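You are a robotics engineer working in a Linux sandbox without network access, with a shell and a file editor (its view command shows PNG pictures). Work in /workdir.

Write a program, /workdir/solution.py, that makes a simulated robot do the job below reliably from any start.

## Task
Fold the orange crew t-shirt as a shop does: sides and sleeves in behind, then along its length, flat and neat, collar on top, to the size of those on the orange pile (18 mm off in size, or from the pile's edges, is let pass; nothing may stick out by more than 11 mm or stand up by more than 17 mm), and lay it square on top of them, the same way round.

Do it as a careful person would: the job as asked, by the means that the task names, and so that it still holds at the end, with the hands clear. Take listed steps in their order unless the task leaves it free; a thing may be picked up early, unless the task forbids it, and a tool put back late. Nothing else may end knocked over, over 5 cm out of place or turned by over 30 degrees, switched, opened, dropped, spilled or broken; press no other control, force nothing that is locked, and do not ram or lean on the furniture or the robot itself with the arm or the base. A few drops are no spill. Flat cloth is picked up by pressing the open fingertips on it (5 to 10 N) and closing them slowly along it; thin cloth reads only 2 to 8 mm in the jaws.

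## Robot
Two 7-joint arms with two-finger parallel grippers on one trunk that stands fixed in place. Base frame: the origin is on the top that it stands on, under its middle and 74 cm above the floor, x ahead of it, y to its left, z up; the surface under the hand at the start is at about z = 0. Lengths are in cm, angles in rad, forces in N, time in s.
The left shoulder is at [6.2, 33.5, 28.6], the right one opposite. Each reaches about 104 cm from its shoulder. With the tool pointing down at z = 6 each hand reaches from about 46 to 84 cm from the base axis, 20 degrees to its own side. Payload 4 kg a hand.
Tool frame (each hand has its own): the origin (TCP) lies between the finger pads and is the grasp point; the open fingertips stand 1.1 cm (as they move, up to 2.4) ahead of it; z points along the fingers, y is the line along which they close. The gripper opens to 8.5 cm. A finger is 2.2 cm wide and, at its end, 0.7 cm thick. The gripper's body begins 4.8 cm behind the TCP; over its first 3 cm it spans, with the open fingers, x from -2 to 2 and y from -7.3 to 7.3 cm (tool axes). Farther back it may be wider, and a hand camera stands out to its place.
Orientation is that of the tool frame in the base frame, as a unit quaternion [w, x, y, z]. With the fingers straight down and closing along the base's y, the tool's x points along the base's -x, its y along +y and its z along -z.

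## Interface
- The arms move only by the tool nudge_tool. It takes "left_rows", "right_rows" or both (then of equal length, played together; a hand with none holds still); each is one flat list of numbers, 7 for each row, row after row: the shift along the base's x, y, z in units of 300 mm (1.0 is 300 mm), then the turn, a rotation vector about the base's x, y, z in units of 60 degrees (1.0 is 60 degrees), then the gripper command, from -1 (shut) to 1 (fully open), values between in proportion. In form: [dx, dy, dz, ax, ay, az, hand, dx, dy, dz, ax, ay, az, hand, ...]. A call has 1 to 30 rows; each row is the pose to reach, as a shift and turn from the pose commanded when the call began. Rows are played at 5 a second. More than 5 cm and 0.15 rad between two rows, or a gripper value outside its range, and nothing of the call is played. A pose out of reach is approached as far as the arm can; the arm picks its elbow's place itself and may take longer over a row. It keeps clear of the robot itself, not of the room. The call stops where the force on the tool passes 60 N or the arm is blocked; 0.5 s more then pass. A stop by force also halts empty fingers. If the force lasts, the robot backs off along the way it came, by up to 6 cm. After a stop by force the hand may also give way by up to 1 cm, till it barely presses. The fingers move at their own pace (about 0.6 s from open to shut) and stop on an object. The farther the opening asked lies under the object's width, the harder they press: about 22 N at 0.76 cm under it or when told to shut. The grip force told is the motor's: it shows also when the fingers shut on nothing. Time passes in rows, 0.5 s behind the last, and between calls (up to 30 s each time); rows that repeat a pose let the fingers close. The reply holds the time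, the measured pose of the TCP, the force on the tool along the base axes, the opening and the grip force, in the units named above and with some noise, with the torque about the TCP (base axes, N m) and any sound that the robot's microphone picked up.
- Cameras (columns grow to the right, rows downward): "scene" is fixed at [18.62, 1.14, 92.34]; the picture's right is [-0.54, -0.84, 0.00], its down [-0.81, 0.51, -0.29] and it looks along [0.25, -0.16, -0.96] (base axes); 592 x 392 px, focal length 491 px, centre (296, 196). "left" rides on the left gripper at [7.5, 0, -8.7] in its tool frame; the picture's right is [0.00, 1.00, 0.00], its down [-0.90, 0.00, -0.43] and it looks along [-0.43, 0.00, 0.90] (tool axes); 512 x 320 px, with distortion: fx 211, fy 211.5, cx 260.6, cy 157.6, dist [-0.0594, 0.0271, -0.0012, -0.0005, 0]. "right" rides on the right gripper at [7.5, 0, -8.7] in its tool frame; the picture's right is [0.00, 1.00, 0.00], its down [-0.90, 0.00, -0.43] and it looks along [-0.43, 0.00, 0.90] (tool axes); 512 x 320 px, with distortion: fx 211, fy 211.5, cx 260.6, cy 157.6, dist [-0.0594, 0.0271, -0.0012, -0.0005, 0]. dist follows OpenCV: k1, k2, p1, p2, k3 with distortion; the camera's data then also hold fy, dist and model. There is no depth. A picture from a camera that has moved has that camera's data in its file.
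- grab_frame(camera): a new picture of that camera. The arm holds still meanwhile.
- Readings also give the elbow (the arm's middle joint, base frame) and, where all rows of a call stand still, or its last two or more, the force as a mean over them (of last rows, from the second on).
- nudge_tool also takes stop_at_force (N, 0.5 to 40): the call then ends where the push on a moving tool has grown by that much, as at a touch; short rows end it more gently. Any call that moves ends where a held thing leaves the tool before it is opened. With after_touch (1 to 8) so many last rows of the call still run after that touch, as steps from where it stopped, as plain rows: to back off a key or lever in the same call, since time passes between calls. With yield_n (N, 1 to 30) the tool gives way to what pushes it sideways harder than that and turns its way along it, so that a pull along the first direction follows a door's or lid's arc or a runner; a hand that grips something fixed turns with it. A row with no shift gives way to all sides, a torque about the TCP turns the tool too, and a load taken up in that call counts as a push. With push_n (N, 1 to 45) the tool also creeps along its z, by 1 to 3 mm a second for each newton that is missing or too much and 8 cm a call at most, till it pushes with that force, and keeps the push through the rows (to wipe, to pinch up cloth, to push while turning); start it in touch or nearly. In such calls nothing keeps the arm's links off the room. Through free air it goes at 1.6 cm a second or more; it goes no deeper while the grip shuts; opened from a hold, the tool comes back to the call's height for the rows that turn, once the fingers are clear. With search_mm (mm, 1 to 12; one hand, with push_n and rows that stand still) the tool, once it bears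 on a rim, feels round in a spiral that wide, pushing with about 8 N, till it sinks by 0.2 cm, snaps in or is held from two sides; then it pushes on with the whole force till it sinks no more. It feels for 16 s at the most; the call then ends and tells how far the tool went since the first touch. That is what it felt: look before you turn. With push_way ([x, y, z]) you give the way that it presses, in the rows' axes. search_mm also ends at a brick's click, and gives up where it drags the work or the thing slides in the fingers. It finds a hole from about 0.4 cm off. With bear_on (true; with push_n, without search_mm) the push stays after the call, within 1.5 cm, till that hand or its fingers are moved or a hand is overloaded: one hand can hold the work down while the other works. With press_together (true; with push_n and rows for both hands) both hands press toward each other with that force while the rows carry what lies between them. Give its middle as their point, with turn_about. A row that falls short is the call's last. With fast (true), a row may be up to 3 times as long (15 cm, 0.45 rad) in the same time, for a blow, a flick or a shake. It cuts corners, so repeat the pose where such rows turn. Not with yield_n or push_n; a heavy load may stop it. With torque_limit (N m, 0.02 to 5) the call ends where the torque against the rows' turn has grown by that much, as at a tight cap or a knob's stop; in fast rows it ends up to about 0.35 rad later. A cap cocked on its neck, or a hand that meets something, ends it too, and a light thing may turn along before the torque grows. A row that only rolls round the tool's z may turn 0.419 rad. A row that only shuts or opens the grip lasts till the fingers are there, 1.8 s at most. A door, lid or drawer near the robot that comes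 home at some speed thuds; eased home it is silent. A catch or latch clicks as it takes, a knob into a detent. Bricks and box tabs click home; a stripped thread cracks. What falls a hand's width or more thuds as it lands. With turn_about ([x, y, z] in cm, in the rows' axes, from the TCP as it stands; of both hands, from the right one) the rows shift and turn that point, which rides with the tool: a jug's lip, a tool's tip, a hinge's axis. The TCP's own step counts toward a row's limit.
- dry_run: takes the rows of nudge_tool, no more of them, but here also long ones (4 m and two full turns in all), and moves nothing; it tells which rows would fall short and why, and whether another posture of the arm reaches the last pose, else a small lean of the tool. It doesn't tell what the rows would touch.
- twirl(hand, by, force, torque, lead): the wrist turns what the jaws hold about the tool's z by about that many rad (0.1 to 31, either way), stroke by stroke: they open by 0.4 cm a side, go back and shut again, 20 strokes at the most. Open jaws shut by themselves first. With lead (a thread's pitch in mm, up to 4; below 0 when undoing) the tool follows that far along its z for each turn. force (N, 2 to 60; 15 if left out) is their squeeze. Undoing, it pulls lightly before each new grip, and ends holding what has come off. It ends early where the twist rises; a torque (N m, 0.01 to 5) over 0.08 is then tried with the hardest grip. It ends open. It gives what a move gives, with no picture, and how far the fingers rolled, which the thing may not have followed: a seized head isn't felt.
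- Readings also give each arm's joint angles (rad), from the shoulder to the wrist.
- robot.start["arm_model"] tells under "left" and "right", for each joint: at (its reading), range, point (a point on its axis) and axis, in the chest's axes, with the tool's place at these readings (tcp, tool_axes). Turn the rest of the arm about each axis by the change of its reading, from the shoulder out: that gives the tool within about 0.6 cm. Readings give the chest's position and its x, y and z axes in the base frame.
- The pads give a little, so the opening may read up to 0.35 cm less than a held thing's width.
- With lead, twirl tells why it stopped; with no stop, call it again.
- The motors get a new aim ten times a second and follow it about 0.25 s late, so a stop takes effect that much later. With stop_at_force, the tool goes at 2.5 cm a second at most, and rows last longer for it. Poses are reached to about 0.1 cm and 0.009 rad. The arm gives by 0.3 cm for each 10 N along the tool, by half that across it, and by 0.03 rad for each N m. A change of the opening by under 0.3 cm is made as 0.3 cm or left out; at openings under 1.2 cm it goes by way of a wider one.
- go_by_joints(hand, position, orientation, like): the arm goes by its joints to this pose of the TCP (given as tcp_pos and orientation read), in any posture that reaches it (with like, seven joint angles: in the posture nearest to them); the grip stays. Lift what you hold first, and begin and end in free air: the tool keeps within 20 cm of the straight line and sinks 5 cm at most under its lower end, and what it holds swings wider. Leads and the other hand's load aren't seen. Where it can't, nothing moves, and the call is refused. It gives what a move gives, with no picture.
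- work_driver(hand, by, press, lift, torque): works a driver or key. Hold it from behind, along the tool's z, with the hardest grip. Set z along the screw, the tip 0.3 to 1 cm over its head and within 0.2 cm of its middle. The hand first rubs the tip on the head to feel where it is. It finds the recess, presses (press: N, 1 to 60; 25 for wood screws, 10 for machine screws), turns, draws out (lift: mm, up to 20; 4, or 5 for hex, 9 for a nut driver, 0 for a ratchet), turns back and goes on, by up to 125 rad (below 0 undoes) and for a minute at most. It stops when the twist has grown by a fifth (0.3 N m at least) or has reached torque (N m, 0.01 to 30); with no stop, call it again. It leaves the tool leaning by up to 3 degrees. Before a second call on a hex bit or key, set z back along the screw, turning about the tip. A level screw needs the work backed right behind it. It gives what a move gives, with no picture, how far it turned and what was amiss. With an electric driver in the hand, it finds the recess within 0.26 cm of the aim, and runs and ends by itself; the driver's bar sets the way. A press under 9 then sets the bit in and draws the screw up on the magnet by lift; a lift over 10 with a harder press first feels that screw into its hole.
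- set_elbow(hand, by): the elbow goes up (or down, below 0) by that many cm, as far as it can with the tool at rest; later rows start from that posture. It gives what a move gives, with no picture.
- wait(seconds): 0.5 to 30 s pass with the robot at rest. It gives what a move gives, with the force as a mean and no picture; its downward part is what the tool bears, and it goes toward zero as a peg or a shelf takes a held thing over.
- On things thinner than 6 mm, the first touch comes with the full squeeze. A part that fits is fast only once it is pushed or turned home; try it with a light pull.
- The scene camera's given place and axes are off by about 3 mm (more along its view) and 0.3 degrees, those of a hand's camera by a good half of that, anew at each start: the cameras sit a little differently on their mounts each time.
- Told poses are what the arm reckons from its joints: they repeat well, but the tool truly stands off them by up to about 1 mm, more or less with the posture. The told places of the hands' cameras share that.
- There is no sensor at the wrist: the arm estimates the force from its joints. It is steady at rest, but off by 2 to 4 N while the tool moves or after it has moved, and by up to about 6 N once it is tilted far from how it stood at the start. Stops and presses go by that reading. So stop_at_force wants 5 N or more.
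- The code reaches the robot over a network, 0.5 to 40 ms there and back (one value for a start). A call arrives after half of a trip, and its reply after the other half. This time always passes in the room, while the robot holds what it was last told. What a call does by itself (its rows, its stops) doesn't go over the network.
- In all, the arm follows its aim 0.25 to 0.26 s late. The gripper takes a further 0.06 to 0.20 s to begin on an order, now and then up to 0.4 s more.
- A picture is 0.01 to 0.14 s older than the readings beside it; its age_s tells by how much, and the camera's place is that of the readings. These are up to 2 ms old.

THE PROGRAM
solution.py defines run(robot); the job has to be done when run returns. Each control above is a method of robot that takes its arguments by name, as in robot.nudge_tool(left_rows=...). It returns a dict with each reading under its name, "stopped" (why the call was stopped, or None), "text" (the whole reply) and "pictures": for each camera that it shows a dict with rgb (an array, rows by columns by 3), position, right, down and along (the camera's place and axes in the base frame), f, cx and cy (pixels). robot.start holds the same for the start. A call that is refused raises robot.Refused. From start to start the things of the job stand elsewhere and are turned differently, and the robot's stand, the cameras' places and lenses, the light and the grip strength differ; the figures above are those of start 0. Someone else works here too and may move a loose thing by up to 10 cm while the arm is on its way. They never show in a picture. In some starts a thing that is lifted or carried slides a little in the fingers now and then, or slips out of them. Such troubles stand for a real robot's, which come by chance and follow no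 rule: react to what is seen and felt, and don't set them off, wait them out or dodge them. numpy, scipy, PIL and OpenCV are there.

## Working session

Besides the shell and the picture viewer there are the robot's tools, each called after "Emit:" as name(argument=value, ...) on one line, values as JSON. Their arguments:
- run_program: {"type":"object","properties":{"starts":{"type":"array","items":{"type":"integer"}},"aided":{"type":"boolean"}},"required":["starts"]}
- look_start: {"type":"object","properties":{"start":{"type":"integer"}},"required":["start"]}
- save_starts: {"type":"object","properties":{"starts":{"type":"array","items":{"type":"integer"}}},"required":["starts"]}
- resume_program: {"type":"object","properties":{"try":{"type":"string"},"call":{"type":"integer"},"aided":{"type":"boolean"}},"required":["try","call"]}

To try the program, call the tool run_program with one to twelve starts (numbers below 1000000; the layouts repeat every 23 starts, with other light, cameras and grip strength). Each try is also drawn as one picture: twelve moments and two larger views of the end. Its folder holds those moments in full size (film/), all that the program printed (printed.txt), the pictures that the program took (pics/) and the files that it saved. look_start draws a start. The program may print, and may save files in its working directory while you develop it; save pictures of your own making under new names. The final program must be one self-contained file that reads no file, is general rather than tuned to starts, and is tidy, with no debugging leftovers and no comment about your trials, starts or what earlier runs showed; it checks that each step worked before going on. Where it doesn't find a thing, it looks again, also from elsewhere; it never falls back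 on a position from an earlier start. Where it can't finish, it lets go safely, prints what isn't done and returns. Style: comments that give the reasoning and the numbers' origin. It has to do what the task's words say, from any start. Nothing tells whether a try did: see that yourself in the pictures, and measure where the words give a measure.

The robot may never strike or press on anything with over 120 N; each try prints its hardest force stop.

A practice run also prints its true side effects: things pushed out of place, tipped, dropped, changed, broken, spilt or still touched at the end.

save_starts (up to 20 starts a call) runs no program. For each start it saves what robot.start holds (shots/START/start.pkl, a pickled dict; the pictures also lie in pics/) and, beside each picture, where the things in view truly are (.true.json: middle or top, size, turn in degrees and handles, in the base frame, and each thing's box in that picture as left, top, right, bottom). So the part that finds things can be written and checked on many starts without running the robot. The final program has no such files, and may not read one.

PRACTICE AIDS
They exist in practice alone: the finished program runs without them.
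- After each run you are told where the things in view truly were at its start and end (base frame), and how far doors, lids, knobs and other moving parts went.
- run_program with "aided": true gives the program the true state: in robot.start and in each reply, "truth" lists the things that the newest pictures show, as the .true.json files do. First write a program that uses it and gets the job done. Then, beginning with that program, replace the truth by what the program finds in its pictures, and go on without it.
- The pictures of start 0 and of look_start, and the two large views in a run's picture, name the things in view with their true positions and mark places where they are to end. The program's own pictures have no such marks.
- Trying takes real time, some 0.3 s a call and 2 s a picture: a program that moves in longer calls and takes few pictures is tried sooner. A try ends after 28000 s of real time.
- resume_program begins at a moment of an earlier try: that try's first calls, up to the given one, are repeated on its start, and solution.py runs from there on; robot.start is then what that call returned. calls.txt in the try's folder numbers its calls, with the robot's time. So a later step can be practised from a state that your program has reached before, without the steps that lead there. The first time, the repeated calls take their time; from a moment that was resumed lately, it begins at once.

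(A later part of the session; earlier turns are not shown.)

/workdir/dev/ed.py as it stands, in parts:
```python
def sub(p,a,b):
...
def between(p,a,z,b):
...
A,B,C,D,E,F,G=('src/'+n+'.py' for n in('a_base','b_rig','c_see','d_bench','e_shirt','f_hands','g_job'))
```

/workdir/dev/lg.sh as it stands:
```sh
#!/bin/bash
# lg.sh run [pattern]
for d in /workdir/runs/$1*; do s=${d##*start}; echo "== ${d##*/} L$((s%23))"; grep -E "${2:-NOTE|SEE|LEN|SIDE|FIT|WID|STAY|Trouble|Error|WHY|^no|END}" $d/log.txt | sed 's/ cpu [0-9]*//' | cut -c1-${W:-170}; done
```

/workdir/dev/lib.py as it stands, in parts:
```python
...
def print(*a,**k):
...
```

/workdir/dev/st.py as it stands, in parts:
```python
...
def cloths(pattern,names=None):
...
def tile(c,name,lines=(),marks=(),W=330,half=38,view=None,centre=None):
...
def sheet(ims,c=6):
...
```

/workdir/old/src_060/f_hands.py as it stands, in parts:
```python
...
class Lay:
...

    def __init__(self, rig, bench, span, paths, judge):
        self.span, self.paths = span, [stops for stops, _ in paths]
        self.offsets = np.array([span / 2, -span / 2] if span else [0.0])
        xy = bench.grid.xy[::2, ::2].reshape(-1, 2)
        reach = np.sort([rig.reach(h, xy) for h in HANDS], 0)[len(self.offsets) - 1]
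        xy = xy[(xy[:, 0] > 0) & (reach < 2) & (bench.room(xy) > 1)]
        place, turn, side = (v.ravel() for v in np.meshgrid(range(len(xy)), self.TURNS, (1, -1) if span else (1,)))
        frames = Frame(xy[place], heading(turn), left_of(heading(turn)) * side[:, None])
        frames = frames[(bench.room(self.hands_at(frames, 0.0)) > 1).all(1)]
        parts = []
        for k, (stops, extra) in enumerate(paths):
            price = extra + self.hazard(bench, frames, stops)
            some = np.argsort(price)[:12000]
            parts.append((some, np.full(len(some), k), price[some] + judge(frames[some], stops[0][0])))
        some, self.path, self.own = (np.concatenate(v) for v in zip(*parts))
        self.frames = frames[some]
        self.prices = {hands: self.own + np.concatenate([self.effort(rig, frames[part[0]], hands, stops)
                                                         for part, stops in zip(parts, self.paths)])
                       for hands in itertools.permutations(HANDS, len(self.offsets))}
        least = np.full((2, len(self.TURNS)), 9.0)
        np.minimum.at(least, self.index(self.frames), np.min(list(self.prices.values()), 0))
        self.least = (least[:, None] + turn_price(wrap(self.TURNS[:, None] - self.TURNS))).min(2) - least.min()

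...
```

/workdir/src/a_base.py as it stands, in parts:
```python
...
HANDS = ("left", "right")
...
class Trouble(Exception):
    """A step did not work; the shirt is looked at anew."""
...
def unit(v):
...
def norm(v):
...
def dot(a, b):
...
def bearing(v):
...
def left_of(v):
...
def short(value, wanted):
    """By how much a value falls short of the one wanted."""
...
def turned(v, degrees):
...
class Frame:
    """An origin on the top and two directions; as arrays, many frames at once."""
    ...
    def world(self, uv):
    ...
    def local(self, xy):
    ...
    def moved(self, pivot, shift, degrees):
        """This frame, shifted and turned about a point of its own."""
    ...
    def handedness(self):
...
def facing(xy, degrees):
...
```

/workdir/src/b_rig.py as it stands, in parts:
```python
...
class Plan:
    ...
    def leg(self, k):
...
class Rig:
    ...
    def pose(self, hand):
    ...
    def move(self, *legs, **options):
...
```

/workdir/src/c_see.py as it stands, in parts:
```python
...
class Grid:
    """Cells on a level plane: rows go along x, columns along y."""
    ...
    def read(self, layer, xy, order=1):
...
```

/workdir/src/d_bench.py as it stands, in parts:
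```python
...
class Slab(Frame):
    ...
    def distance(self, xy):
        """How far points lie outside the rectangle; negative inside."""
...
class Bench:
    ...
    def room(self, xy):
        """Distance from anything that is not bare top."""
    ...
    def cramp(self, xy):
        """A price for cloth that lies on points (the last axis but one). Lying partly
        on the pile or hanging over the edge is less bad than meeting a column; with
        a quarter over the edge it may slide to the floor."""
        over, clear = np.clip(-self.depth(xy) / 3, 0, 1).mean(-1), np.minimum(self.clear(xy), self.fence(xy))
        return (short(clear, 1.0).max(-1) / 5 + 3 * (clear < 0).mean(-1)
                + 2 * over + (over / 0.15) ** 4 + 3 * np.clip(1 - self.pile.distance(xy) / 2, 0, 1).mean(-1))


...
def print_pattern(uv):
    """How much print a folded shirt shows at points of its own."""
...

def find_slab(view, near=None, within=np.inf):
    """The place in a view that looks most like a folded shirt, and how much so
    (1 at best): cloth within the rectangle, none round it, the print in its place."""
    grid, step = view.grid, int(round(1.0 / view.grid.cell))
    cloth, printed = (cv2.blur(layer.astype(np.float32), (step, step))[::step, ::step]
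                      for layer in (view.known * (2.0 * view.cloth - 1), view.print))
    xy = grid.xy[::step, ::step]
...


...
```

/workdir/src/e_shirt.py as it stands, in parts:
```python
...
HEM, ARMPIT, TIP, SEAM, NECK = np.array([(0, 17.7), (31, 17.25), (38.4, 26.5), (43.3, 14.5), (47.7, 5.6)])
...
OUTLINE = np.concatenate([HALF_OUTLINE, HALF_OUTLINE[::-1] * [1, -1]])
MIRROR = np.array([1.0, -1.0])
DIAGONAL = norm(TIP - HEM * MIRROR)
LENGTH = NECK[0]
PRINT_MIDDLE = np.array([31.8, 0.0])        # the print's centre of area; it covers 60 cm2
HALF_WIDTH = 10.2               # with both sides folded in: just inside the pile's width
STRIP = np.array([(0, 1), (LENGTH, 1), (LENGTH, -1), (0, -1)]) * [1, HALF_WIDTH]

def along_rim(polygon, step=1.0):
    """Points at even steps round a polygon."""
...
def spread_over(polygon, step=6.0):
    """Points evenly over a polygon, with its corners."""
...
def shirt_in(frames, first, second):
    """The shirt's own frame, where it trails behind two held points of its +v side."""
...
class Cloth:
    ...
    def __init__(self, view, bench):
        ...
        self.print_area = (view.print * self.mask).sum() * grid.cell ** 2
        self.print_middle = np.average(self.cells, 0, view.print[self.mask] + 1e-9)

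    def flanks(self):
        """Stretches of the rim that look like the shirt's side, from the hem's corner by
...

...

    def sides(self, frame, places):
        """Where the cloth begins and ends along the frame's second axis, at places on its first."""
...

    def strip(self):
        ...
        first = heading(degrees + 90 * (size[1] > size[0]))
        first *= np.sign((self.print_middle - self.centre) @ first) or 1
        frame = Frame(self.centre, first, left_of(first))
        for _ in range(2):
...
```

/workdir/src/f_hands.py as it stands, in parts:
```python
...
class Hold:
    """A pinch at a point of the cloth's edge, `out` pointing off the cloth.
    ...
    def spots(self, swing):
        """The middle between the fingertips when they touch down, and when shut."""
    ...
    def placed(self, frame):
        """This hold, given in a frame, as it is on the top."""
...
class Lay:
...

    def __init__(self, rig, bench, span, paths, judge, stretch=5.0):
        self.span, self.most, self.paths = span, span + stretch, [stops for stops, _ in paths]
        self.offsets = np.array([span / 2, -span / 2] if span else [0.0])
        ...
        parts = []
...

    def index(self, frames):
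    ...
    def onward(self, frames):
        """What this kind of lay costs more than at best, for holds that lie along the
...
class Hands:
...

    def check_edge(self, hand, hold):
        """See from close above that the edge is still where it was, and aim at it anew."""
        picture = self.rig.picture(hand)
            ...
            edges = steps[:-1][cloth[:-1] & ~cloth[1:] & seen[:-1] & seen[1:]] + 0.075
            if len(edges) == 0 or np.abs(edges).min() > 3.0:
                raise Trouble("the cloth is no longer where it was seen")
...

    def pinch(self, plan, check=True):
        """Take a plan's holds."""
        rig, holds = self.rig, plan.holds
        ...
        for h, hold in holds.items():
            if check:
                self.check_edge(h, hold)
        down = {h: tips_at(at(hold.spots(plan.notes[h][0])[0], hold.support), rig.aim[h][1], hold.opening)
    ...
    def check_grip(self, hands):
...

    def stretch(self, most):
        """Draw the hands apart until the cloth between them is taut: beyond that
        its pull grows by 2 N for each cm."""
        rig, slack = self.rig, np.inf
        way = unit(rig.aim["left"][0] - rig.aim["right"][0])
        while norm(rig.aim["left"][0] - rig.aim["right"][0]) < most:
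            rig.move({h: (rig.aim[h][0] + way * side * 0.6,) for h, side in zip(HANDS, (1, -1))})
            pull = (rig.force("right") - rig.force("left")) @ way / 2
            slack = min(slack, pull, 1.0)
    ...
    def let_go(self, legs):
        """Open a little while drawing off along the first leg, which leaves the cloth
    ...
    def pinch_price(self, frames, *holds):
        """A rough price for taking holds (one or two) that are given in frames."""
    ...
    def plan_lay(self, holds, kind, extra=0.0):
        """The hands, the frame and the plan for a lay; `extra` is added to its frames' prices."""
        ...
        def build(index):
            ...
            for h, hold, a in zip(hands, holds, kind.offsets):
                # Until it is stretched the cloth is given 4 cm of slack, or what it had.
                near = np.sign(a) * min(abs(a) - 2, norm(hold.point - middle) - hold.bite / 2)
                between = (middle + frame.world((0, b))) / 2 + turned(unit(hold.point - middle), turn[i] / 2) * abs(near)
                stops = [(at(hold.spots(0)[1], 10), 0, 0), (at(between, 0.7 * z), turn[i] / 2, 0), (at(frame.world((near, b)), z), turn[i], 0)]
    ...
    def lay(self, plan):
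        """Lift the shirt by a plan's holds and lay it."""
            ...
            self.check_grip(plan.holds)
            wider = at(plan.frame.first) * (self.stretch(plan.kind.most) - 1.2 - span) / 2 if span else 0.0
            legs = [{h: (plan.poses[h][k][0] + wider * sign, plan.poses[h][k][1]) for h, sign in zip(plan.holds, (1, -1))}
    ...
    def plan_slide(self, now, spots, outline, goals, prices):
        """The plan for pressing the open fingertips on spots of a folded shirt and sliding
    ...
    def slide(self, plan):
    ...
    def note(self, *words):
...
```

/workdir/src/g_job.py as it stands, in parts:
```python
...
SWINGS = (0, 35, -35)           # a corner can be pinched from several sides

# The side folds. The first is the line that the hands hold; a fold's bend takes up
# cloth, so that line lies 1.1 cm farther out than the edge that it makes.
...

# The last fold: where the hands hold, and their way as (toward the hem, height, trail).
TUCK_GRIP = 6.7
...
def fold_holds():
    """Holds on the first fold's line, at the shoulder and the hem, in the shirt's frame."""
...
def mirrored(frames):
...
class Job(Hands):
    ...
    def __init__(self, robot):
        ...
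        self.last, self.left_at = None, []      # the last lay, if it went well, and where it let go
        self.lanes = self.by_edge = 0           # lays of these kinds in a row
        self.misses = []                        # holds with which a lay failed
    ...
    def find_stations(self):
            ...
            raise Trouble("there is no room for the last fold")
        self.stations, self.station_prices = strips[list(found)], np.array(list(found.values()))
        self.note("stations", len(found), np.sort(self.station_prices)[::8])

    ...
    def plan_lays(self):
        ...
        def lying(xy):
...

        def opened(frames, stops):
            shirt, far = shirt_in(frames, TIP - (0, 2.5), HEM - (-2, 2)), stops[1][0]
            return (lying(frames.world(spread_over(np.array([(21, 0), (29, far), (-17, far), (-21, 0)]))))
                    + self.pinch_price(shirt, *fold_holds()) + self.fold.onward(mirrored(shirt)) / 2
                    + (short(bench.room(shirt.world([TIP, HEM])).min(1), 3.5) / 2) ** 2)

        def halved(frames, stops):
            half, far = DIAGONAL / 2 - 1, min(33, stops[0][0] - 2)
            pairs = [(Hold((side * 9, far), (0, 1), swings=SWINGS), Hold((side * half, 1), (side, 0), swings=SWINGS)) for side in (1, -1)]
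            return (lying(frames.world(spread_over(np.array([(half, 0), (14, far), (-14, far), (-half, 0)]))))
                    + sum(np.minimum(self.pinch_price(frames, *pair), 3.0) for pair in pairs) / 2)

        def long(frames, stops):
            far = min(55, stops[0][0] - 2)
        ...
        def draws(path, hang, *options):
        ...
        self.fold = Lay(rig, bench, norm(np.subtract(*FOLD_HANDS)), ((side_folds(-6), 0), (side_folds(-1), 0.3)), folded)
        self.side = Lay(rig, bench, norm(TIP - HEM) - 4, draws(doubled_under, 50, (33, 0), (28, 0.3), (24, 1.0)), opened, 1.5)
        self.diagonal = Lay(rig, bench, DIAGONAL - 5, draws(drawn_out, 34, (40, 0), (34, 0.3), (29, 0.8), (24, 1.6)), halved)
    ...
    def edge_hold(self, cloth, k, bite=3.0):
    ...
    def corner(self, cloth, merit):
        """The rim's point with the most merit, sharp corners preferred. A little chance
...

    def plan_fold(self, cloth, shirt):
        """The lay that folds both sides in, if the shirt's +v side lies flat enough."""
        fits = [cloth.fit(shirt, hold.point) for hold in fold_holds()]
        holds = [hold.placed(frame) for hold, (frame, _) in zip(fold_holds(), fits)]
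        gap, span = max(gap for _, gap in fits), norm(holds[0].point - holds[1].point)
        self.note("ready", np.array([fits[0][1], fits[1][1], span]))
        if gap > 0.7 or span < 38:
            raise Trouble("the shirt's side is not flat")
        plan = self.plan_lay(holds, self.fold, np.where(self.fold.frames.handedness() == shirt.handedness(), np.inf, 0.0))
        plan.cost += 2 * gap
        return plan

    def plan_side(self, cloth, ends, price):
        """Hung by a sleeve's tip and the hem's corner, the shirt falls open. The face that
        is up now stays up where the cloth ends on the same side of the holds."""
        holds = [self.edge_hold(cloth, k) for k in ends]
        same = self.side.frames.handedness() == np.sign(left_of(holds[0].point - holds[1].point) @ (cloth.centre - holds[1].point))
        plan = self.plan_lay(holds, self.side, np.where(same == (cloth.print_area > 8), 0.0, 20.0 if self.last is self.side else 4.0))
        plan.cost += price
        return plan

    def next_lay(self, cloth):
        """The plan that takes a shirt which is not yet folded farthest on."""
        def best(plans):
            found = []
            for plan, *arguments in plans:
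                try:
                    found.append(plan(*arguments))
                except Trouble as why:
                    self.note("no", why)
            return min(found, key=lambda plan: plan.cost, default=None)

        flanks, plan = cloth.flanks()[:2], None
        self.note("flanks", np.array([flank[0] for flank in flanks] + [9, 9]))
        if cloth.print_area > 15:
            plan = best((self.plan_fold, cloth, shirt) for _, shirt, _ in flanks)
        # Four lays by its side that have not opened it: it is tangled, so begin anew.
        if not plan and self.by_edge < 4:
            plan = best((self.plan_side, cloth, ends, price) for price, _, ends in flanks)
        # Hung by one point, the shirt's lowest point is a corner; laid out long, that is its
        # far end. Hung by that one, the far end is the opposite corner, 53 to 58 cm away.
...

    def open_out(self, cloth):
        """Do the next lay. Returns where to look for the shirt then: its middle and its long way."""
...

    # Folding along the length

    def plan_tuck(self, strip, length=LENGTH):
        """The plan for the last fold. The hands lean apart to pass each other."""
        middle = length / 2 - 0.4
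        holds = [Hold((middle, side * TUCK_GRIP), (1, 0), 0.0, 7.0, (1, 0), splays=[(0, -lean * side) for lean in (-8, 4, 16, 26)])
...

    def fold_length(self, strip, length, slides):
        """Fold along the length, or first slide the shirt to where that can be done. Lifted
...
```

Emit:
resume_program(try="063_start60", call=156, aided=true)

```text
start 60: the program ran to its end; ended at 418 s after 60 calls; force stops 0; side effects: none; picture: runs/075_start60/film.png
truly, at the start (base frame, cm): orange crew t-shirt middle [39.8, 39.5, 3.0], its own corners (two of the hem, then the upper outer ends) [[47.7, 38.4, 0.2], [40.6, 42.5, 0.5], [40.0, 48.2, 0.1], [46.3, 31.3, 0.1]], the middle of its top edge [29.7, 40.8, 0.9], 18% lying open; folded orange t-shirt middle [35.8, 67.7, 3.1], turned 107.0 degrees; folded orange t-shirt middle [34.8, 66.4, 1.0], turned 105.0 degrees
truly, at the end (base frame, cm): orange crew t-shirt middle [37.2, 67.7, 5.3], its own corners (two of the hem, then the upper outer ends) [[29.5, 58.9, 4.6], [26.3, 69.9, 4.3], [37.8, 61.2, 5.2], [31.5, 64.3, 5.4]], the middle of its top edge [24.3, 68.2, 4.3], 28% lying open; folded orange t-shirt middle [35.7, 67.9, 3.1], turned 107.0 degrees; folded orange t-shirt middle [34.8, 66.5, 1.0], turned 105.0 degrees
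```

```bash
cd /workdir; for r in 074 075; do W=250 dev/lg.sh $r 'TOP|Error|Trouble|nudge.*o0\.'; done; python3 dev/tt.py 5 380 '07[45]*/top_*end*'
```

```text
== 074_start60 L14
#5 nudge  t=334.9 real=19 l:[41.9, 47.7, 3.2] F[-0.6, 2.8, 11.0] o0.76 
#6 nudge  t=338.6 real=31 l:[33.1, 75.2, 7.4] F[0.0, 2.5, 2.0] o0.71 
TOP [-0.3  0.2] 0.2 [24.5 22.4] 0.9 true c [ 0.1 -0.3] 5.5 top 8.2 corners [[10.3, -10.1], [8.5, 9.3], [-12.4, 8.5], [-10.4, -10.9]] own [[-10.2, -4.5], [-9.7, 5.4], [-1.8, -6.2], [-6.4, -0.3], [-11.6, 4.1]] [4.6, 5.0, 5.3, 5.9, 4.4] pile [35.4, 68.7
TOP [-0.3  0.4] -0.7 [24.3 22.9] 0.84 true c [0.2 0.3] 5.4 top 7.7 corners [[10.4, -9.5], [9.4, 9.7], [-12.5, 10.0], [-10.0, -10.8]] own [[-10.2, -4.4], [-10.3, 6.1], [-1.8, -6.0], [-6.4, -0.1], [-12.0, 5.3]] [4.7, 4.6, 5.2, 6.0, 4.2] pile [35.4, 68.
TOP [-0.2  0.6] 1.0 [24.8 22.5] 0.83 true c [0.3 0.1] 5.3 top 7.3 corners [[11.1, -9.4], [9.7, 9.6], [-12.4, 9.4], [-9.8, -10.9]] own [[-10.1, -4.6], [-10.0, 5.6], [-1.7, -6.1], [-6.5, -0.0], [-11.7, 4.9]] [4.6, 4.7, 5.2, 5.1, 4.3] pile [35.4, 68.7, 
== 075_start60 L14
#5 nudge  t=334.8 real=14 l:[42.0, 47.8, 3.1] F[-0.1, 4.5, 10.5] o0.63 
#6 nudge  t=338.7 real=38 l:[33.3, 75.2, 7.3] F[1.2, 3.2, 2.4] o0.57 
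TOP [ 0.5 -0.5] 6.0 [24.  23.1] 0.88 true c [ 0.9 -0.8] 5.6 top 8.8 corners [[11.5, -10.4], [7.3, 9.9], [-11.7, 7.0], [-8.0, -12.9]] own [[-8.8, -6.7], [-8.5, 4.8], [-0.4, -6.8], [-5.4, -2.2], [-10.6, 3.0]] [4.7, 4.5, 5.1, 6.0, 4.3] pile [35.7, 67.9,
TOP [ 0.5 -0.5] 7.7 [24.5 23. ] 0.87 true c [ 1.2 -0.9] 5.4 top 8.2 corners [[12.7, -9.8], [8.4, 9.8], [-11.9, 6.3], [-7.7, -13.0]] own [[-8.6, -6.7], [-8.4, 4.7], [-0.1, -6.9], [-5.1, -2.2], [-11.0, 2.7]] [4.6, 4.4, 5.2, 5.4, 4.3] pile [35.7, 67.9, 
TOP [0.4 0.2] 7.8 [24.4 23.1] 0.82 true c [ 1.3 -0.4] 5.3 top 7.5 corners [[12.7, -9.6], [9.2, 9.7], [-11.9, 8.3], [-7.8, -12.2]] own [[-8.6, -6.6], [-8.4, 4.9], [0.0, -6.8], [-5.1, -2.0], [-10.9, 3.8]] [4.6, 4.3, 5.2, 5.4, 4.3] pile [35.7, 67.9, 3.1
```

View /workdir/dev/v.png

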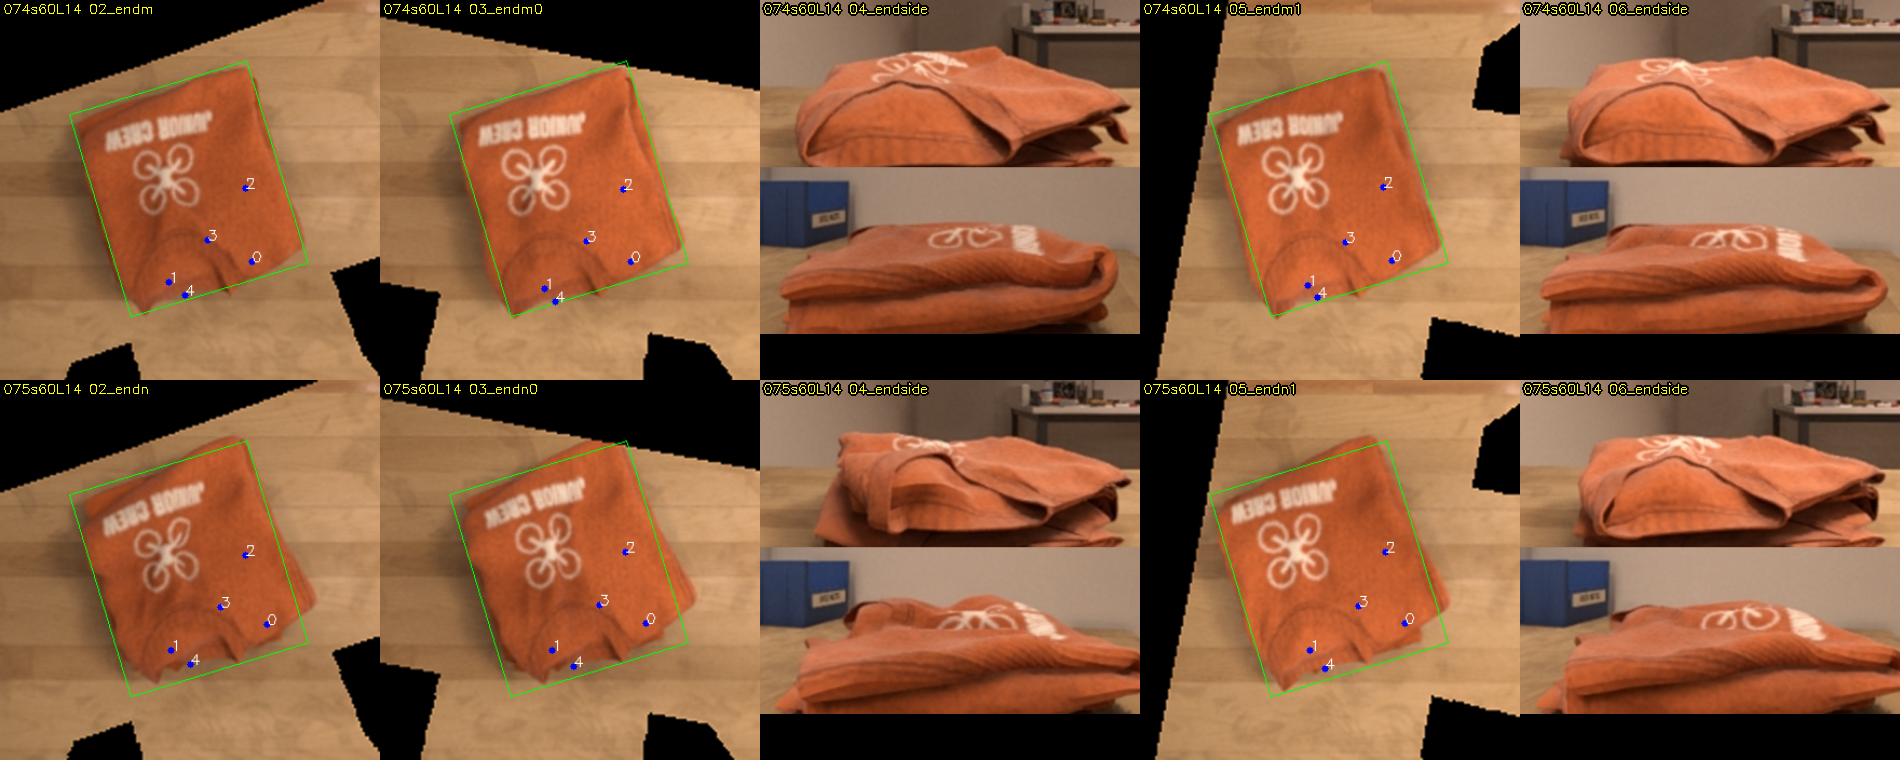

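```bash
cd /workdir; cp -r src old/src_075; python3 - <<'E'
import sys; sys.path.insert(0,'dev'); from ed import *
sub(D,'''def find_slab(view,''','''def find_print(view, where):
    """The frame (as a Slab's) in which the print's pattern best matches the print that
    shows within a mask, and their correlation."""
    grid, uv = view.grid, Grid((-4, -9), (12, 9), 0.5).xy.reshape(-1, 2)
    shown, pattern = ndimage.gaussian_filter(view.print * where, 0.5 / grid.cell), print_pattern(uv)
    middle = np.average(grid.xy.reshape(-1, 2), 0, shown.ravel() + 1e-9)
    weight = np.average(uv, 0, pattern)

    def frame(pose):
        return facing(middle + pose[:2] - turned(weight, pose[2]), pose[2])

    def mismatch(pose):
        values = grid.read(shown, frame(pose).world(uv))
        return -unit(values - values.mean()) @ unit(pattern - pattern.mean())

    first = min((np.array([0.0, 0.0, turn]) for turn in range(0, 360, 10)), key=mismatch)
    best = optimize.minimize(mismatch, first, method="Nelder-Mead", options={
        "initial_simplex": first + np.diag([1, 1, 5, 0])[:, :3], "xatol": 0.02})
    return frame(best.x), -best.fun


def find_slab(view,''')
E
cat > dev/t24.py <<'E'
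import sys; sys.path.insert(0,'/workdir/dev'); from st import *
ims=[]
for name,j,s,c in cloths('058*,060*,061*',['side','diag','strip']):
    if c.print_area<28: continue
    f,q=find_print(c.view,c.mask); S=Frame(f.world((36.4,0)),-f.first,f.second); t=s['truth']
    ims.append(tile(c,name[4:]+f' p{c.print_area:.0f} q{q:.2f}\nneck '+str(S.local(np.array(t['neck'][:2])).round(1)),[S.world(np.r_[OUTLINE,OUTLINE[:1]])],[],210,33))
print(len(ims)); sheet(ims[-54:],9)
E
OMP_NUM_THREADS=1 python3 dev/t24.py
```

```text
60
```

View /workdir/dev/v.png

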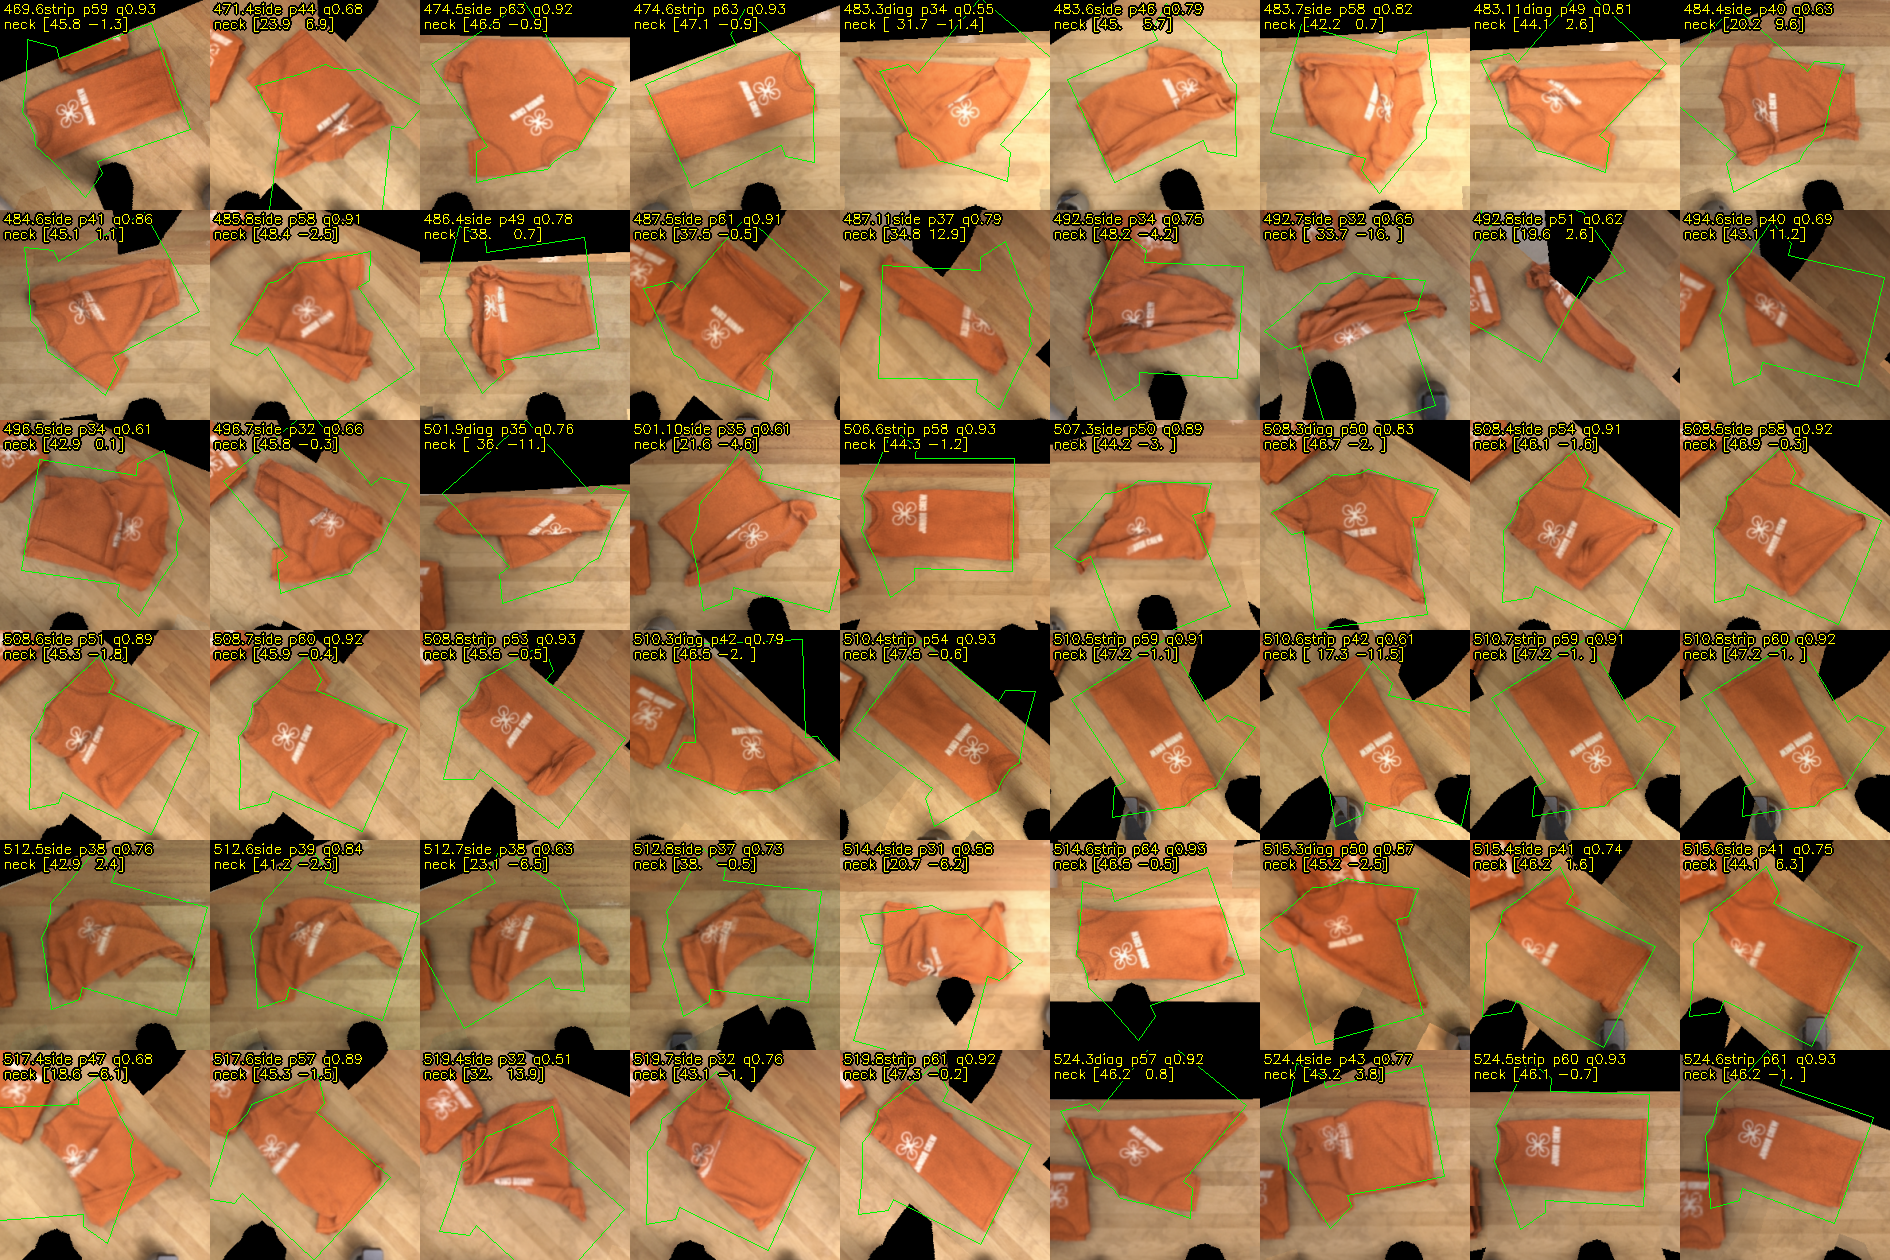

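```bash
cd /workdir; python3 - <<'E'
import sys; sys.path.insert(0,'dev'); from ed import *
sub(E,'''PRINT_MIDDLE = np.array([31.8, 0.0])        # the print's centre of area; it covers 60 cm2
HALF_WIDTH = 10.2               # with both sides folded in: just inside the pile's width
''','''SLAB_MIDDLE = 36.4              # where the pile's shirts have their middle, going by the print
HALF_WIDTH = 10.1               # with both sides folded in; the last fold spreads it to the pile's
''')
sub(E,'''        self.print_middle = np.average(self.cells, 0, view.print[self.mask] + 1e-9)
''','''        # A whole print lying flat covers 60 cm2 and correlates with its pattern by 0.9.
        self.print_frame, match = find_print(view, self.mask)
        self.shirt = None
        if self.print_area > 42 and match > 0.85:
            self.shirt = facing(self.print_frame.world((SLAB_MIDDLE, 0)), bearing(-self.print_frame.first))
''')
between(E,'    def flanks(self):','    def sides(self','''    def nearest(self, xy):
        """The rim's point that lies nearest to a place, corners preferred."""
        return (norm(self.rim - xy) + 15 * self.share).argmin()

    def gap(self, xy):
        """How far points (the last axis but one) lie off the cloth's edge, on average."""
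        grid = self.view.grid
        return np.where(grid.read(self.sure.astype(np.float32), xy) > 0.5, np.abs(grid.read(self.depth, xy)), 1.5).mean(-1)

    def flanks(self):
        """Stretches of the rim that look like the shirt's side: from the hem's corner by the
        armpit's notch to the sleeve's tip, and on along the shoulder. Each comes as its
        unlikeness and the rim's points at the tip, 9.5 cm beyond it, and at the hem's corner."""
        rim, share, count, found = self.rim, self.share, len(self.rim), []
        hollow = dot(np.roll(rim, 6, 0) + np.roll(rim, -6, 0) - 2 * rim, self.out)
        notches = np.flatnonzero((hollow == ndimage.maximum_filter1d(hollow, 15, mode="wrap")) & (hollow > 1.2))
        for armpit, way in itertools.product(notches, (1, -1)):
            options = []
            for hem, tip in itertools.permutations(self.corners, 2):
                side, sleeve = (way * steps % count * self.STEP for steps in (armpit - hem, tip - armpit))
                if not (18 < side < 38 and 7 < sleeve < 20):
                    continue
                first = unit(rim[armpit] - rim[hem])
                frame = Frame((0, 0), first, left_of(first) * np.sign(left_of(first) @ self.out[armpit]))
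                frame.origin = rim[armpit] - frame.way(ARMPIT)
                beyond = (tip + way * int(9.5 / self.STEP)) % count
                shorter = frame.local(rim[hem])[0]      # pleats shorten the side; nothing lengthens it
                off = [shorter / (5 if shorter > 0 else 2), (side - ARMPIT[0] + shorter) / 2,
                       norm(frame.local(rim[tip]) - TIP) / 4, norm(frame.local(rim[beyond]) - SLEEVE_TOP) / 4,
                       *short(0.27, share[[hem, tip]]) / 0.08]
                options.append((norm(np.array(off)), (tip, beyond, hem)))
            found += sorted(options)[:1]
        return sorted(found)

    def fit_corner(self, shirt):
        """Fit the flat shirt's hem and side to the cloth round their corner, from a frame
        on. Returns the new frame and the gap that is left within 10 cm of the corner."""
        grid, rim = self.view.grid, along_rim(OUTLINE)
        away = norm(rim - HEM)
        weights, sure = np.exp(-(away / 14) ** 2), self.sure.astype(np.float32)

        def misfit(change):
            xy = shirt.moved(HEM, change[:2], change[2]).world(rim)
            return weights * grid.read(self.depth, xy) * grid.read(sure, xy)

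        def slopes(change):     # over steps that are longer than a cell's grain
            return np.column_stack([(misfit(change + step) - misfit(change - step)) / 0.4 for step in 0.2 * np.eye(3)])

        first = np.r_[self.rim[self.nearest(shirt.world(HEM))] - shirt.world(HEM), 0.0]
        change = optimize.least_squares(misfit, first, slopes, loss="cauchy", f_scale=0.6, x_scale=[1, 1, 2]).x
        fitted = shirt.moved(HEM, change[:2], change[2])
        return fitted, self.gap(fitted.world(rim[away < 11])) + short(6.0, norm(change[:2])) + short(20.0, abs(change[2]))

    def fit_shoulder(self, shirt):
        """The like for the shoulder; the print tells all but how far up it lies."""
        rim = along_rim(OUTLINE)
        shifts = np.arange(-2.5, 1.6, 0.2)[:, None] * [1, 0]
        gaps = [self.gap(shirt.world(rim[(rim[:, 0] > 40) & (np.abs(rim[:, 1] - 8) < 7)] + shift)) for shift in shifts]
        return Frame(shirt.world(shifts[np.argmin(gaps)]), shirt.first, shirt.second), min(gaps)

''')
sub(E,"        first *= np.sign((self.print_middle - self.centre) @ first) or 1\n","        first *= np.sign((self.print_frame.origin - self.centre) @ first) or 1\n")
sub(E,"MIRROR = np.array([1.0, -1.0])\n","MIRROR = np.array([1.0, -1.0])\nSLEEVE_TOP = np.array([42.0, 17.7])         # on its upper edge, in line with the shirt's side\n")

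# hands
sub(F,'''                # Until it is stretched the cloth is given 4 cm of slack, or what it had.
                near = np.sign(a) * min(abs(a) - 2, norm(hold.point - middle) - hold.bite / 2)
''','''                # Until it is stretched the cloth keeps the slack that it had.
                near = np.sign(a) * (norm(hold.spots(0)[1] - middle) - 0.7)
''')
sub(F,'''    def stretch(self, most):
        """Draw the hands apart until the cloth between them is taut: beyond that
        its pull grows by 2 N for each cm."""''','''    def stretch(self, span):
        """Draw the hands apart until the cloth between them is taut, as is expected
        at about `span`: beyond that its pull grows by 1 to 2 N for each cm."""''')
sub(F,'''        while norm(rig.aim["left"][0] - rig.aim["right"][0]) < most:
            rig.move({h: (rig.aim[h][0] + way * side * 0.6,) for h, side in zip(HANDS, (1, -1))})
''','''        while (apart := norm(rig.aim["left"][0] - rig.aim["right"][0])) < span + 7:
            step = 0.6 if apart > span - 4 else 1.2
            rig.move({h: (rig.aim[h][0] + way * side * step,) for h, side in zip(HANDS, (1, -1))})
''')
sub(F,"self.stretch(plan.kind.most)","self.stretch(span)")
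sub(F,"paths, judge, stretch=5.0):\n        self.span, self.most, self.paths = span, span + stretch, [stops for stops, _ in paths]","paths, judge):\n        self.span, self.paths = span, [stops for stops, _ in paths]")
sub(F,'''    def check_edge(self, hand, hold):
        """See from close above that the edge is still where it was, and aim at it anew."""''','''    def check_edge(self, hand, hold, leeway):
        """See from close above that the edge is still where it was, and aim at it anew."""''')
sub(F,"np.abs(edges).min() > 3.0","np.abs(edges).min() > leeway")
sub(F,'''    def pinch(self, plan, check=True):
        """Take a plan's holds."""''','''    def pinch(self, plan, leeway=3.0):
        """Take a plan's holds; those on an edge may have moved by `leeway`."""''')
sub(F,'''            if check:
                self.check_edge(h, hold)''','''            if hold.bite:
                self.check_edge(h, hold, leeway)''')
sub(D,"+ 3 * np.clip(1 - self.pile.distance(xy) / 2, 0, 1).mean(-1))","+ 6 * np.clip(1 - self.pile.distance(xy) / 2, 0, 1).mean(-1))")

# job
between(G,"# The side folds.","# The last fold: where",'''# Where the hands hold for the lay by the shirt's side, in the shirt's frame.
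SIDE_HANDS = np.array([SLEEVE_TOP - (2.6, 1.1), HEM + (2, -2)])

# The side folds. The first is along the line that the hands hold; its bend takes up
# cloth, so that line lies a little farther out than the edge that it makes.
FOLD = HALF_WIDTH + 0.4
SHOULDER = np.array([np.interp(FOLD, (NECK[1], SEAM[1]), (NECK[0], SEAM[0])), FOLD])
FOLD_HANDS = np.array([(SHOULDER[0] - 2.2, HALF_WIDTH - 1.4), (1.8, HALF_WIDTH - 1.4)])
TURN_BACK = 21.7                # the fingertips' height at the turn that makes the second

''')
between(G,"        def opened(frames, stops):","        def long(frames",'''        def opened(frames, stops):
            shirt, far = shirt_in(frames, *SIDE_HANDS), stops[1][0]
            return (lying(frames.world(spread_over(np.array([(22, -1), (27, far), (-21, far), (-21, -1)]))))
                    + self.pinch_price(shirt, *fold_holds()) + self.fold.onward(mirrored(shirt)) / 2
                    + (short(bench.room(shirt.world([SLEEVE_TOP, HEM])).min(1), 3.5) / 2) ** 2)

        def halved(frames, stops):
            half, far = DIAGONAL / 2 - 1, min(33, stops[0][0] - 2)
            pairs = [(Hold((0, far - 2), (0, 1), swings=SWINGS), Hold((side * half, 1), (side, 0), swings=SWINGS)) for side in (1, -1)]
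            return (lying(frames.world(spread_over(np.array([(half, 0), (14, far), (-14, far), (-half, 0)]))))
                    + sum(np.minimum(self.pinch_price(frames, *pair), 5.0) for pair in pairs) / 2)

''')
sub(G,"norm(TIP - HEM) - 4, draws(doubled_under, 50, (33, 0), (28, 0.3), (24, 1.0)), opened, 1.5)","norm(np.subtract(*SIDE_HANDS)), draws(doubled_under, 43, (33, 0), (28, 0.2), (25, 0.8)), opened)")
sub(G,'''        self.stations, self.station_prices = strips[list(found)], np.array(list(found.values()))
''','''        self.stations = strips[list(found)]
        self.station_prices = list(found.values()) + norm(self.stations.world((-6, 0)) - self.bench.pile.centre) / 120
''')
between(G,"    def plan_fold(self","    def open_out(self",'''    def plan_fold(self, cloth, shirt):
        """The lay that folds both sides in, if the shirt's +v side lies flat enough."""
        fits = [cloth.fit_shoulder(shirt), cloth.fit_corner(shirt)]
        holds = [hold.placed(frame) for hold, (frame, _) in zip(fold_holds(), fits)]
        gap, span = max(gap for _, gap in fits), norm(holds[0].point - holds[1].point)
        self.note("ready", round(fits[0][1], 2), round(fits[1][1], 2), round(span, 1))
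        if gap > 0.7 or span < 40:
            raise Trouble("the shirt's side is not flat")
        plan = self.plan_lay(holds, self.fold, np.where(self.fold.frames.handedness() == shirt.handedness(), np.inf, 0.0))
        plan.cost += 2 * gap
        return plan

    def plan_side(self, cloth, ends, price):
        """Hung by two points of one side, the shirt falls open. The face that is up now
        stays up where the cloth ends on the same side of the holds."""
        holds = [self.edge_hold(cloth, k) for k in ends]
        same = self.side.frames.handedness() == np.sign(left_of(holds[0].point - holds[1].point) @ (cloth.centre - holds[1].point))
        plan = self.plan_lay(holds, self.side, np.where(same == (cloth.print_area > 8), 0.0, 20.0 if self.by_side else 4.0))
        plan.cost += price
        return plan

    def next_lay(self, cloth):
        """The plan that takes a shirt which is not yet folded farthest on."""
        def best(plans):
            found = []
            for plan, *arguments in plans:
                try:
                    found.append(plan(*arguments))
                except Trouble as why:
                    self.note("no", why)
            return min(found, key=lambda plan: plan.cost, default=None)

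        plan = cloth.shirt and best((self.plan_fold, cloth, shirt) for shirt in (cloth.shirt, mirrored(cloth.shirt)))
        self.note("flanks", np.array([flank[0] for flank in cloth.flanks()[:2]] + [9, 9]))
        # Three lays by its side that have not opened it: it is tangled, so begin anew.
        if not plan and self.by_side < 3:
            flanks = [flank for flank in cloth.flanks()[:2] if flank[0] < (2.0 if self.last is self.lane else 3.2)]
            # Held by the sleeve's very tip, the chest may pleat; that is the second choice.
            plan = (best((self.plan_side, cloth, (top, hem), price) for price, (_, top, hem) in flanks)
                    or best((self.plan_side, cloth, (tip, hem), price) for price, (tip, _, hem) in flanks))
            if not plan and self.last in (self.side, self.fold):
                plan = best([(self.plan_side, cloth, [cloth.nearest(xy) for xy in self.left_at], 0.0)])
        # Hung by one point, the shirt's lowest point is a corner; laid out long, that is its
        # far end. Hung by that one, the far end is the opposite corner, 53 to 58 cm away.
        far = self.corner(cloth, norm(cloth.rim - self.left_at[0]) if self.last is self.lane else 0.3 * norm(cloth.rim - cloth.centre))
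        near = self.corner(cloth, norm(cloth.rim - cloth.rim[far]))
        self.note("length", norm(cloth.rim[far] - cloth.rim[near]))
        if not plan and self.last is self.lane and norm(cloth.rim[far] - cloth.rim[near]) > 55 - 5 * (self.lanes - 1):
            plan = best([(self.plan_lay, [self.edge_hold(cloth, k) for k in (far, near)], self.diagonal)])
        return plan or self.plan_lay([self.edge_hold(cloth, far, 3.0 if self.last is self.lane else 4.0)], self.lane)

''')
between(G,"    def open_out(self","    # Folding along the length",'''    def do_lay(self, plan):
        """Returns where to look for the shirt afterwards: its middle and its long way."""
        kind, frame = plan.kind, plan.frame
        missed, self.last = len(self.misses), None
        self.misses += [hold.point for hold in plan.holds.values()]
        self.lay(plan)
        del self.misses[missed:]
        # The corners lie down 2 cm outside the places where the hands let go.
        self.last, self.left_at = kind, frame.world(np.c_[kind.offsets * 1.1, -2 + 0 * kind.offsets])
        self.lanes = self.lanes + 1 if kind is self.lane else 0
        self.by_side = self.by_side + 1 if kind is self.side else 0
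        if kind is self.lane:
            return frame.world((0, 27)), frame.second
        return frame.world((0, 10 if kind is self.fold else 15)), frame.first

''')
sub(G,"self.lanes = self.by_edge = 0 ","self.lanes = self.by_side = 0 ")
sub(G,"middle = length / 2 - 0.4","middle = length / 2 + 0.4       # so that the collar ends on the hem, not beyond it")
s=open(G).read(); s=s[:s.index("    def fold_length(self")]+'''    def as_strip(self, cloth):
        """The frame and length of a shirt whose sides are folded in well, else None.
        A flap that is too narrow, as where the print is off the middle, would fall open."""
        if cloth.shirt is None:
            return None
        strip, length, sides = cloth.strip()
        widths, off = sides[:, 1] - sides[:, 0], strip.local(cloth.shirt.world([(LENGTH - 7, 0), (LENGTH / 2, 0)]))[:, 1]
        self.note("strip", round(length, 1), widths[::5], off, sides.mean(1)[::10])
        wanted = self.bench.pile.size[1] - 1.0
        if (abs(length - LENGTH) < 2.2 and np.abs(off).max() < 2.0 and abs(np.median(widths) - wanted) < 1.5
                and widths.max() < wanted + 2.2 and widths[:38].min() > wanted - 2.5):
            return strip, length
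        return None

    def fold_length(self, strip, length):
        """Fold along the length, or first slide the shirt to where that can be done. Lifted
        by its middle line just until the hem comes free, and carried on toward the hem, it
        lies down with the hem's half under the collar's. Lifted higher, the sleeves would
        swing out. Returns where to look next."""
        try:
            plan = self.plan_tuck(strip, length)
        except Trouble:
            plan = None
        self.note("stay", plan and plan.cost, self.station_prices.min())
        self.last = None
        if not plan or plan.cost > self.station_prices.min() + 0.7 + self.slides / 2:
            if self.slides:         # it has been slid here, so this place is worse than it seemed
                self.station_prices += (norm(self.stations.world(STRIP) - strip.world(STRIP)).max(1) < 8) * 0.7
            self.slides += 1
            plan = self.plan_slide(strip, np.array([(37, 0), (11, 0)]), along_rim(STRIP, 8.0), self.stations, self.station_prices)
            self.slide(plan)
            return plan.frame.world((LENGTH / 2, 0)), plan.frame.first
        self.note("tuck", list(plan.holds), strip.origin, round(bearing(strip.first)), plan.cost, plan)
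        self.slides = 0
        self.pinch(plan)
        self.rig.move(*(plan.leg(k) for k in range(2, len(plan) - 2)))
        self.check_grip(plan.holds)
        self.let_go([plan.leg(-2), plan.leg(-1)])
        return plan.frame.origin, plan.frame.first
'''
open(G,'w').write(s)
E
grep -n "^[A-Z],\|^A" dev/ed.py; cat dev/ed.py
cat > dev/t25.py <<'E'
import sys; sys.path.insert(0,'/workdir/dev'); from st import *
for name,j,s,c in cloths(sys.argv[1],['lane','side','diag']):
    t=s['truth']; C=np.array(t['own_corners'])[:,:2]; out=[]
    for p,(tip,top,hem) in c.flanks()[:2]:
        e=min(max(norm(C[a]-c.rim[hem]),norm(C[b]-c.rim[tip])) for a,b in((0,3),(1,2)))
        if p<4: out.append(f"{p:.1f}{'T' if e<4 else 'f'}")
    if out: print(name[4:],*out,end=' | ')
E
OMP_NUM_THREADS=1 python3 dev/t25.py '060*,061*'
```

```text
5:A,B,C,D,E,F,G=('src/'+n+'.py' for n in('a_base','b_rig','c_see','d_bench','e_shirt','f_hands','g_job'))
def sub(p,a,b):
    p='/workdir/'+p; s=open(p).read(); assert s.count(a)==1,(p,a,s.count(a)); open(p,'w').write(s.replace(a,b))
def between(p,a,z,b):
    p='/workdir/'+p; s=open(p).read(); i=s.index(a); j=s.index(z,i) if z else len(s); open(p,'w').write(s[:i]+b+s[j:])
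A,B,C,D,E,F,G=('src/'+n+'.py' for n in('a_base','b_rig','c_see','d_bench','e_shirt','f_hands','g_job'))
483.3diag 1.6T | 483.4side 2.4T 2.4T | 483.5side 2.1T | 483.8side 3.7f | 483.11diag 1.8T | 484.1lane 3.5f 3.5f | 484.3diag 3.1T 3.4f | 484.4side 3.2f | 484.5side 2.2f | 484.6side 2.7T 3.1f | 484.7side 2.0T 3.7f | 484.8side 2.2T 2.5f | 484.9lane 2.4f 3.0f | 484.10side 2.5T 2.7f | 485.2lane 2.6f | 485.3diag 2.1T | 485.6side 3.7T | 485.11diag 2.3T 3.3f | 486.2lane 3.2f | 486.4side 2.1T | 486.5side 1.4T 1.9T | 486.6side 2.0T 3.1f | 486.7side 2.4T | 486.9lane 2.8f | 486.10lane 3.6f | 487.3diag 2.9f | 487.4side 3.0T | 487.9side 2.1T | 487.11side 2.7f | 489.4side 2.6f | 489.9diag 3.5T | 491.2lane 3.8f | 491.4side 2.8T | 491.5side 2.8f | 491.11diag 2.7f | 492.2lane 3.7f | 492.4side 3.0f 3.2f | 492.6side 1.6f | 492.7side 3.9f | 492.11diag 2.7f 3.0f | 494.1lane 3.2f | 494.2lane 3.6f | 494.4side 2.3T | 494.7lane 3.6f | 494.9lane 4.0f | 494.11side 1.7T | 496.2lane 3.6f | 496.4diag 2.1T | 496.6side 3.0f | 496.7side 3.1f 3.7f | 496.8side 2.7f 3.2T | 496.9side 1.9f | 501.1lane 3.4f 3.4f | 501.9diag 2.7T | 501.11side 2.3f 3.4T | 504.10diag 2.6f | 506.3diag 2.5T | 506.4side 2.1T | 506.5side 1.6T | 507.1lane 3.5f 4.0f | 507.2side 3.2f | 507.5lane 3.4f | 507.6diag 2.9T | 507.8lane 3.9T 3.9f | 508.3diag 2.0T 2.9f | 508.4side 2.7T | 508.5side 2.5T | 508.6side 2.4T 2.8f | 508.7side 2.2T | 509.3diag 1.4T | 509.5diag 2.3T 2.9f | 509.8diag 3.9f | 510.3diag 2.5T 3.0f | 512.3diag 1.5T | 512.4lane 3.1f 3.6f | 512.5side 2.2f 3.2f | 512.6side 1.9f 3.4f | 512.7side 2.6f | 512.8side 2.5f 2.8f | 514.3diag 1.6T | 514.4side 2.2T 3.0f | 514.5side 2.3T | 515.3diag 1.6T | 515.4side 1.6T | 515.5side 1.6T | 515.6side 1.7T | 515.7side 1.8T | 517.3diag 1.7T | 517.4side 2.1T 3.6f | 517.5side 2.0T | 517.6side 1.9T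 | 517.7side 2.0T | 517.8lane 4.0f | 519.4side 3.2T | 519.7side 2.7T 3.4f | 524.1lane 3.8f 3.9f | 524.3diag 1.9T | 524.4side 2.1T | 
```

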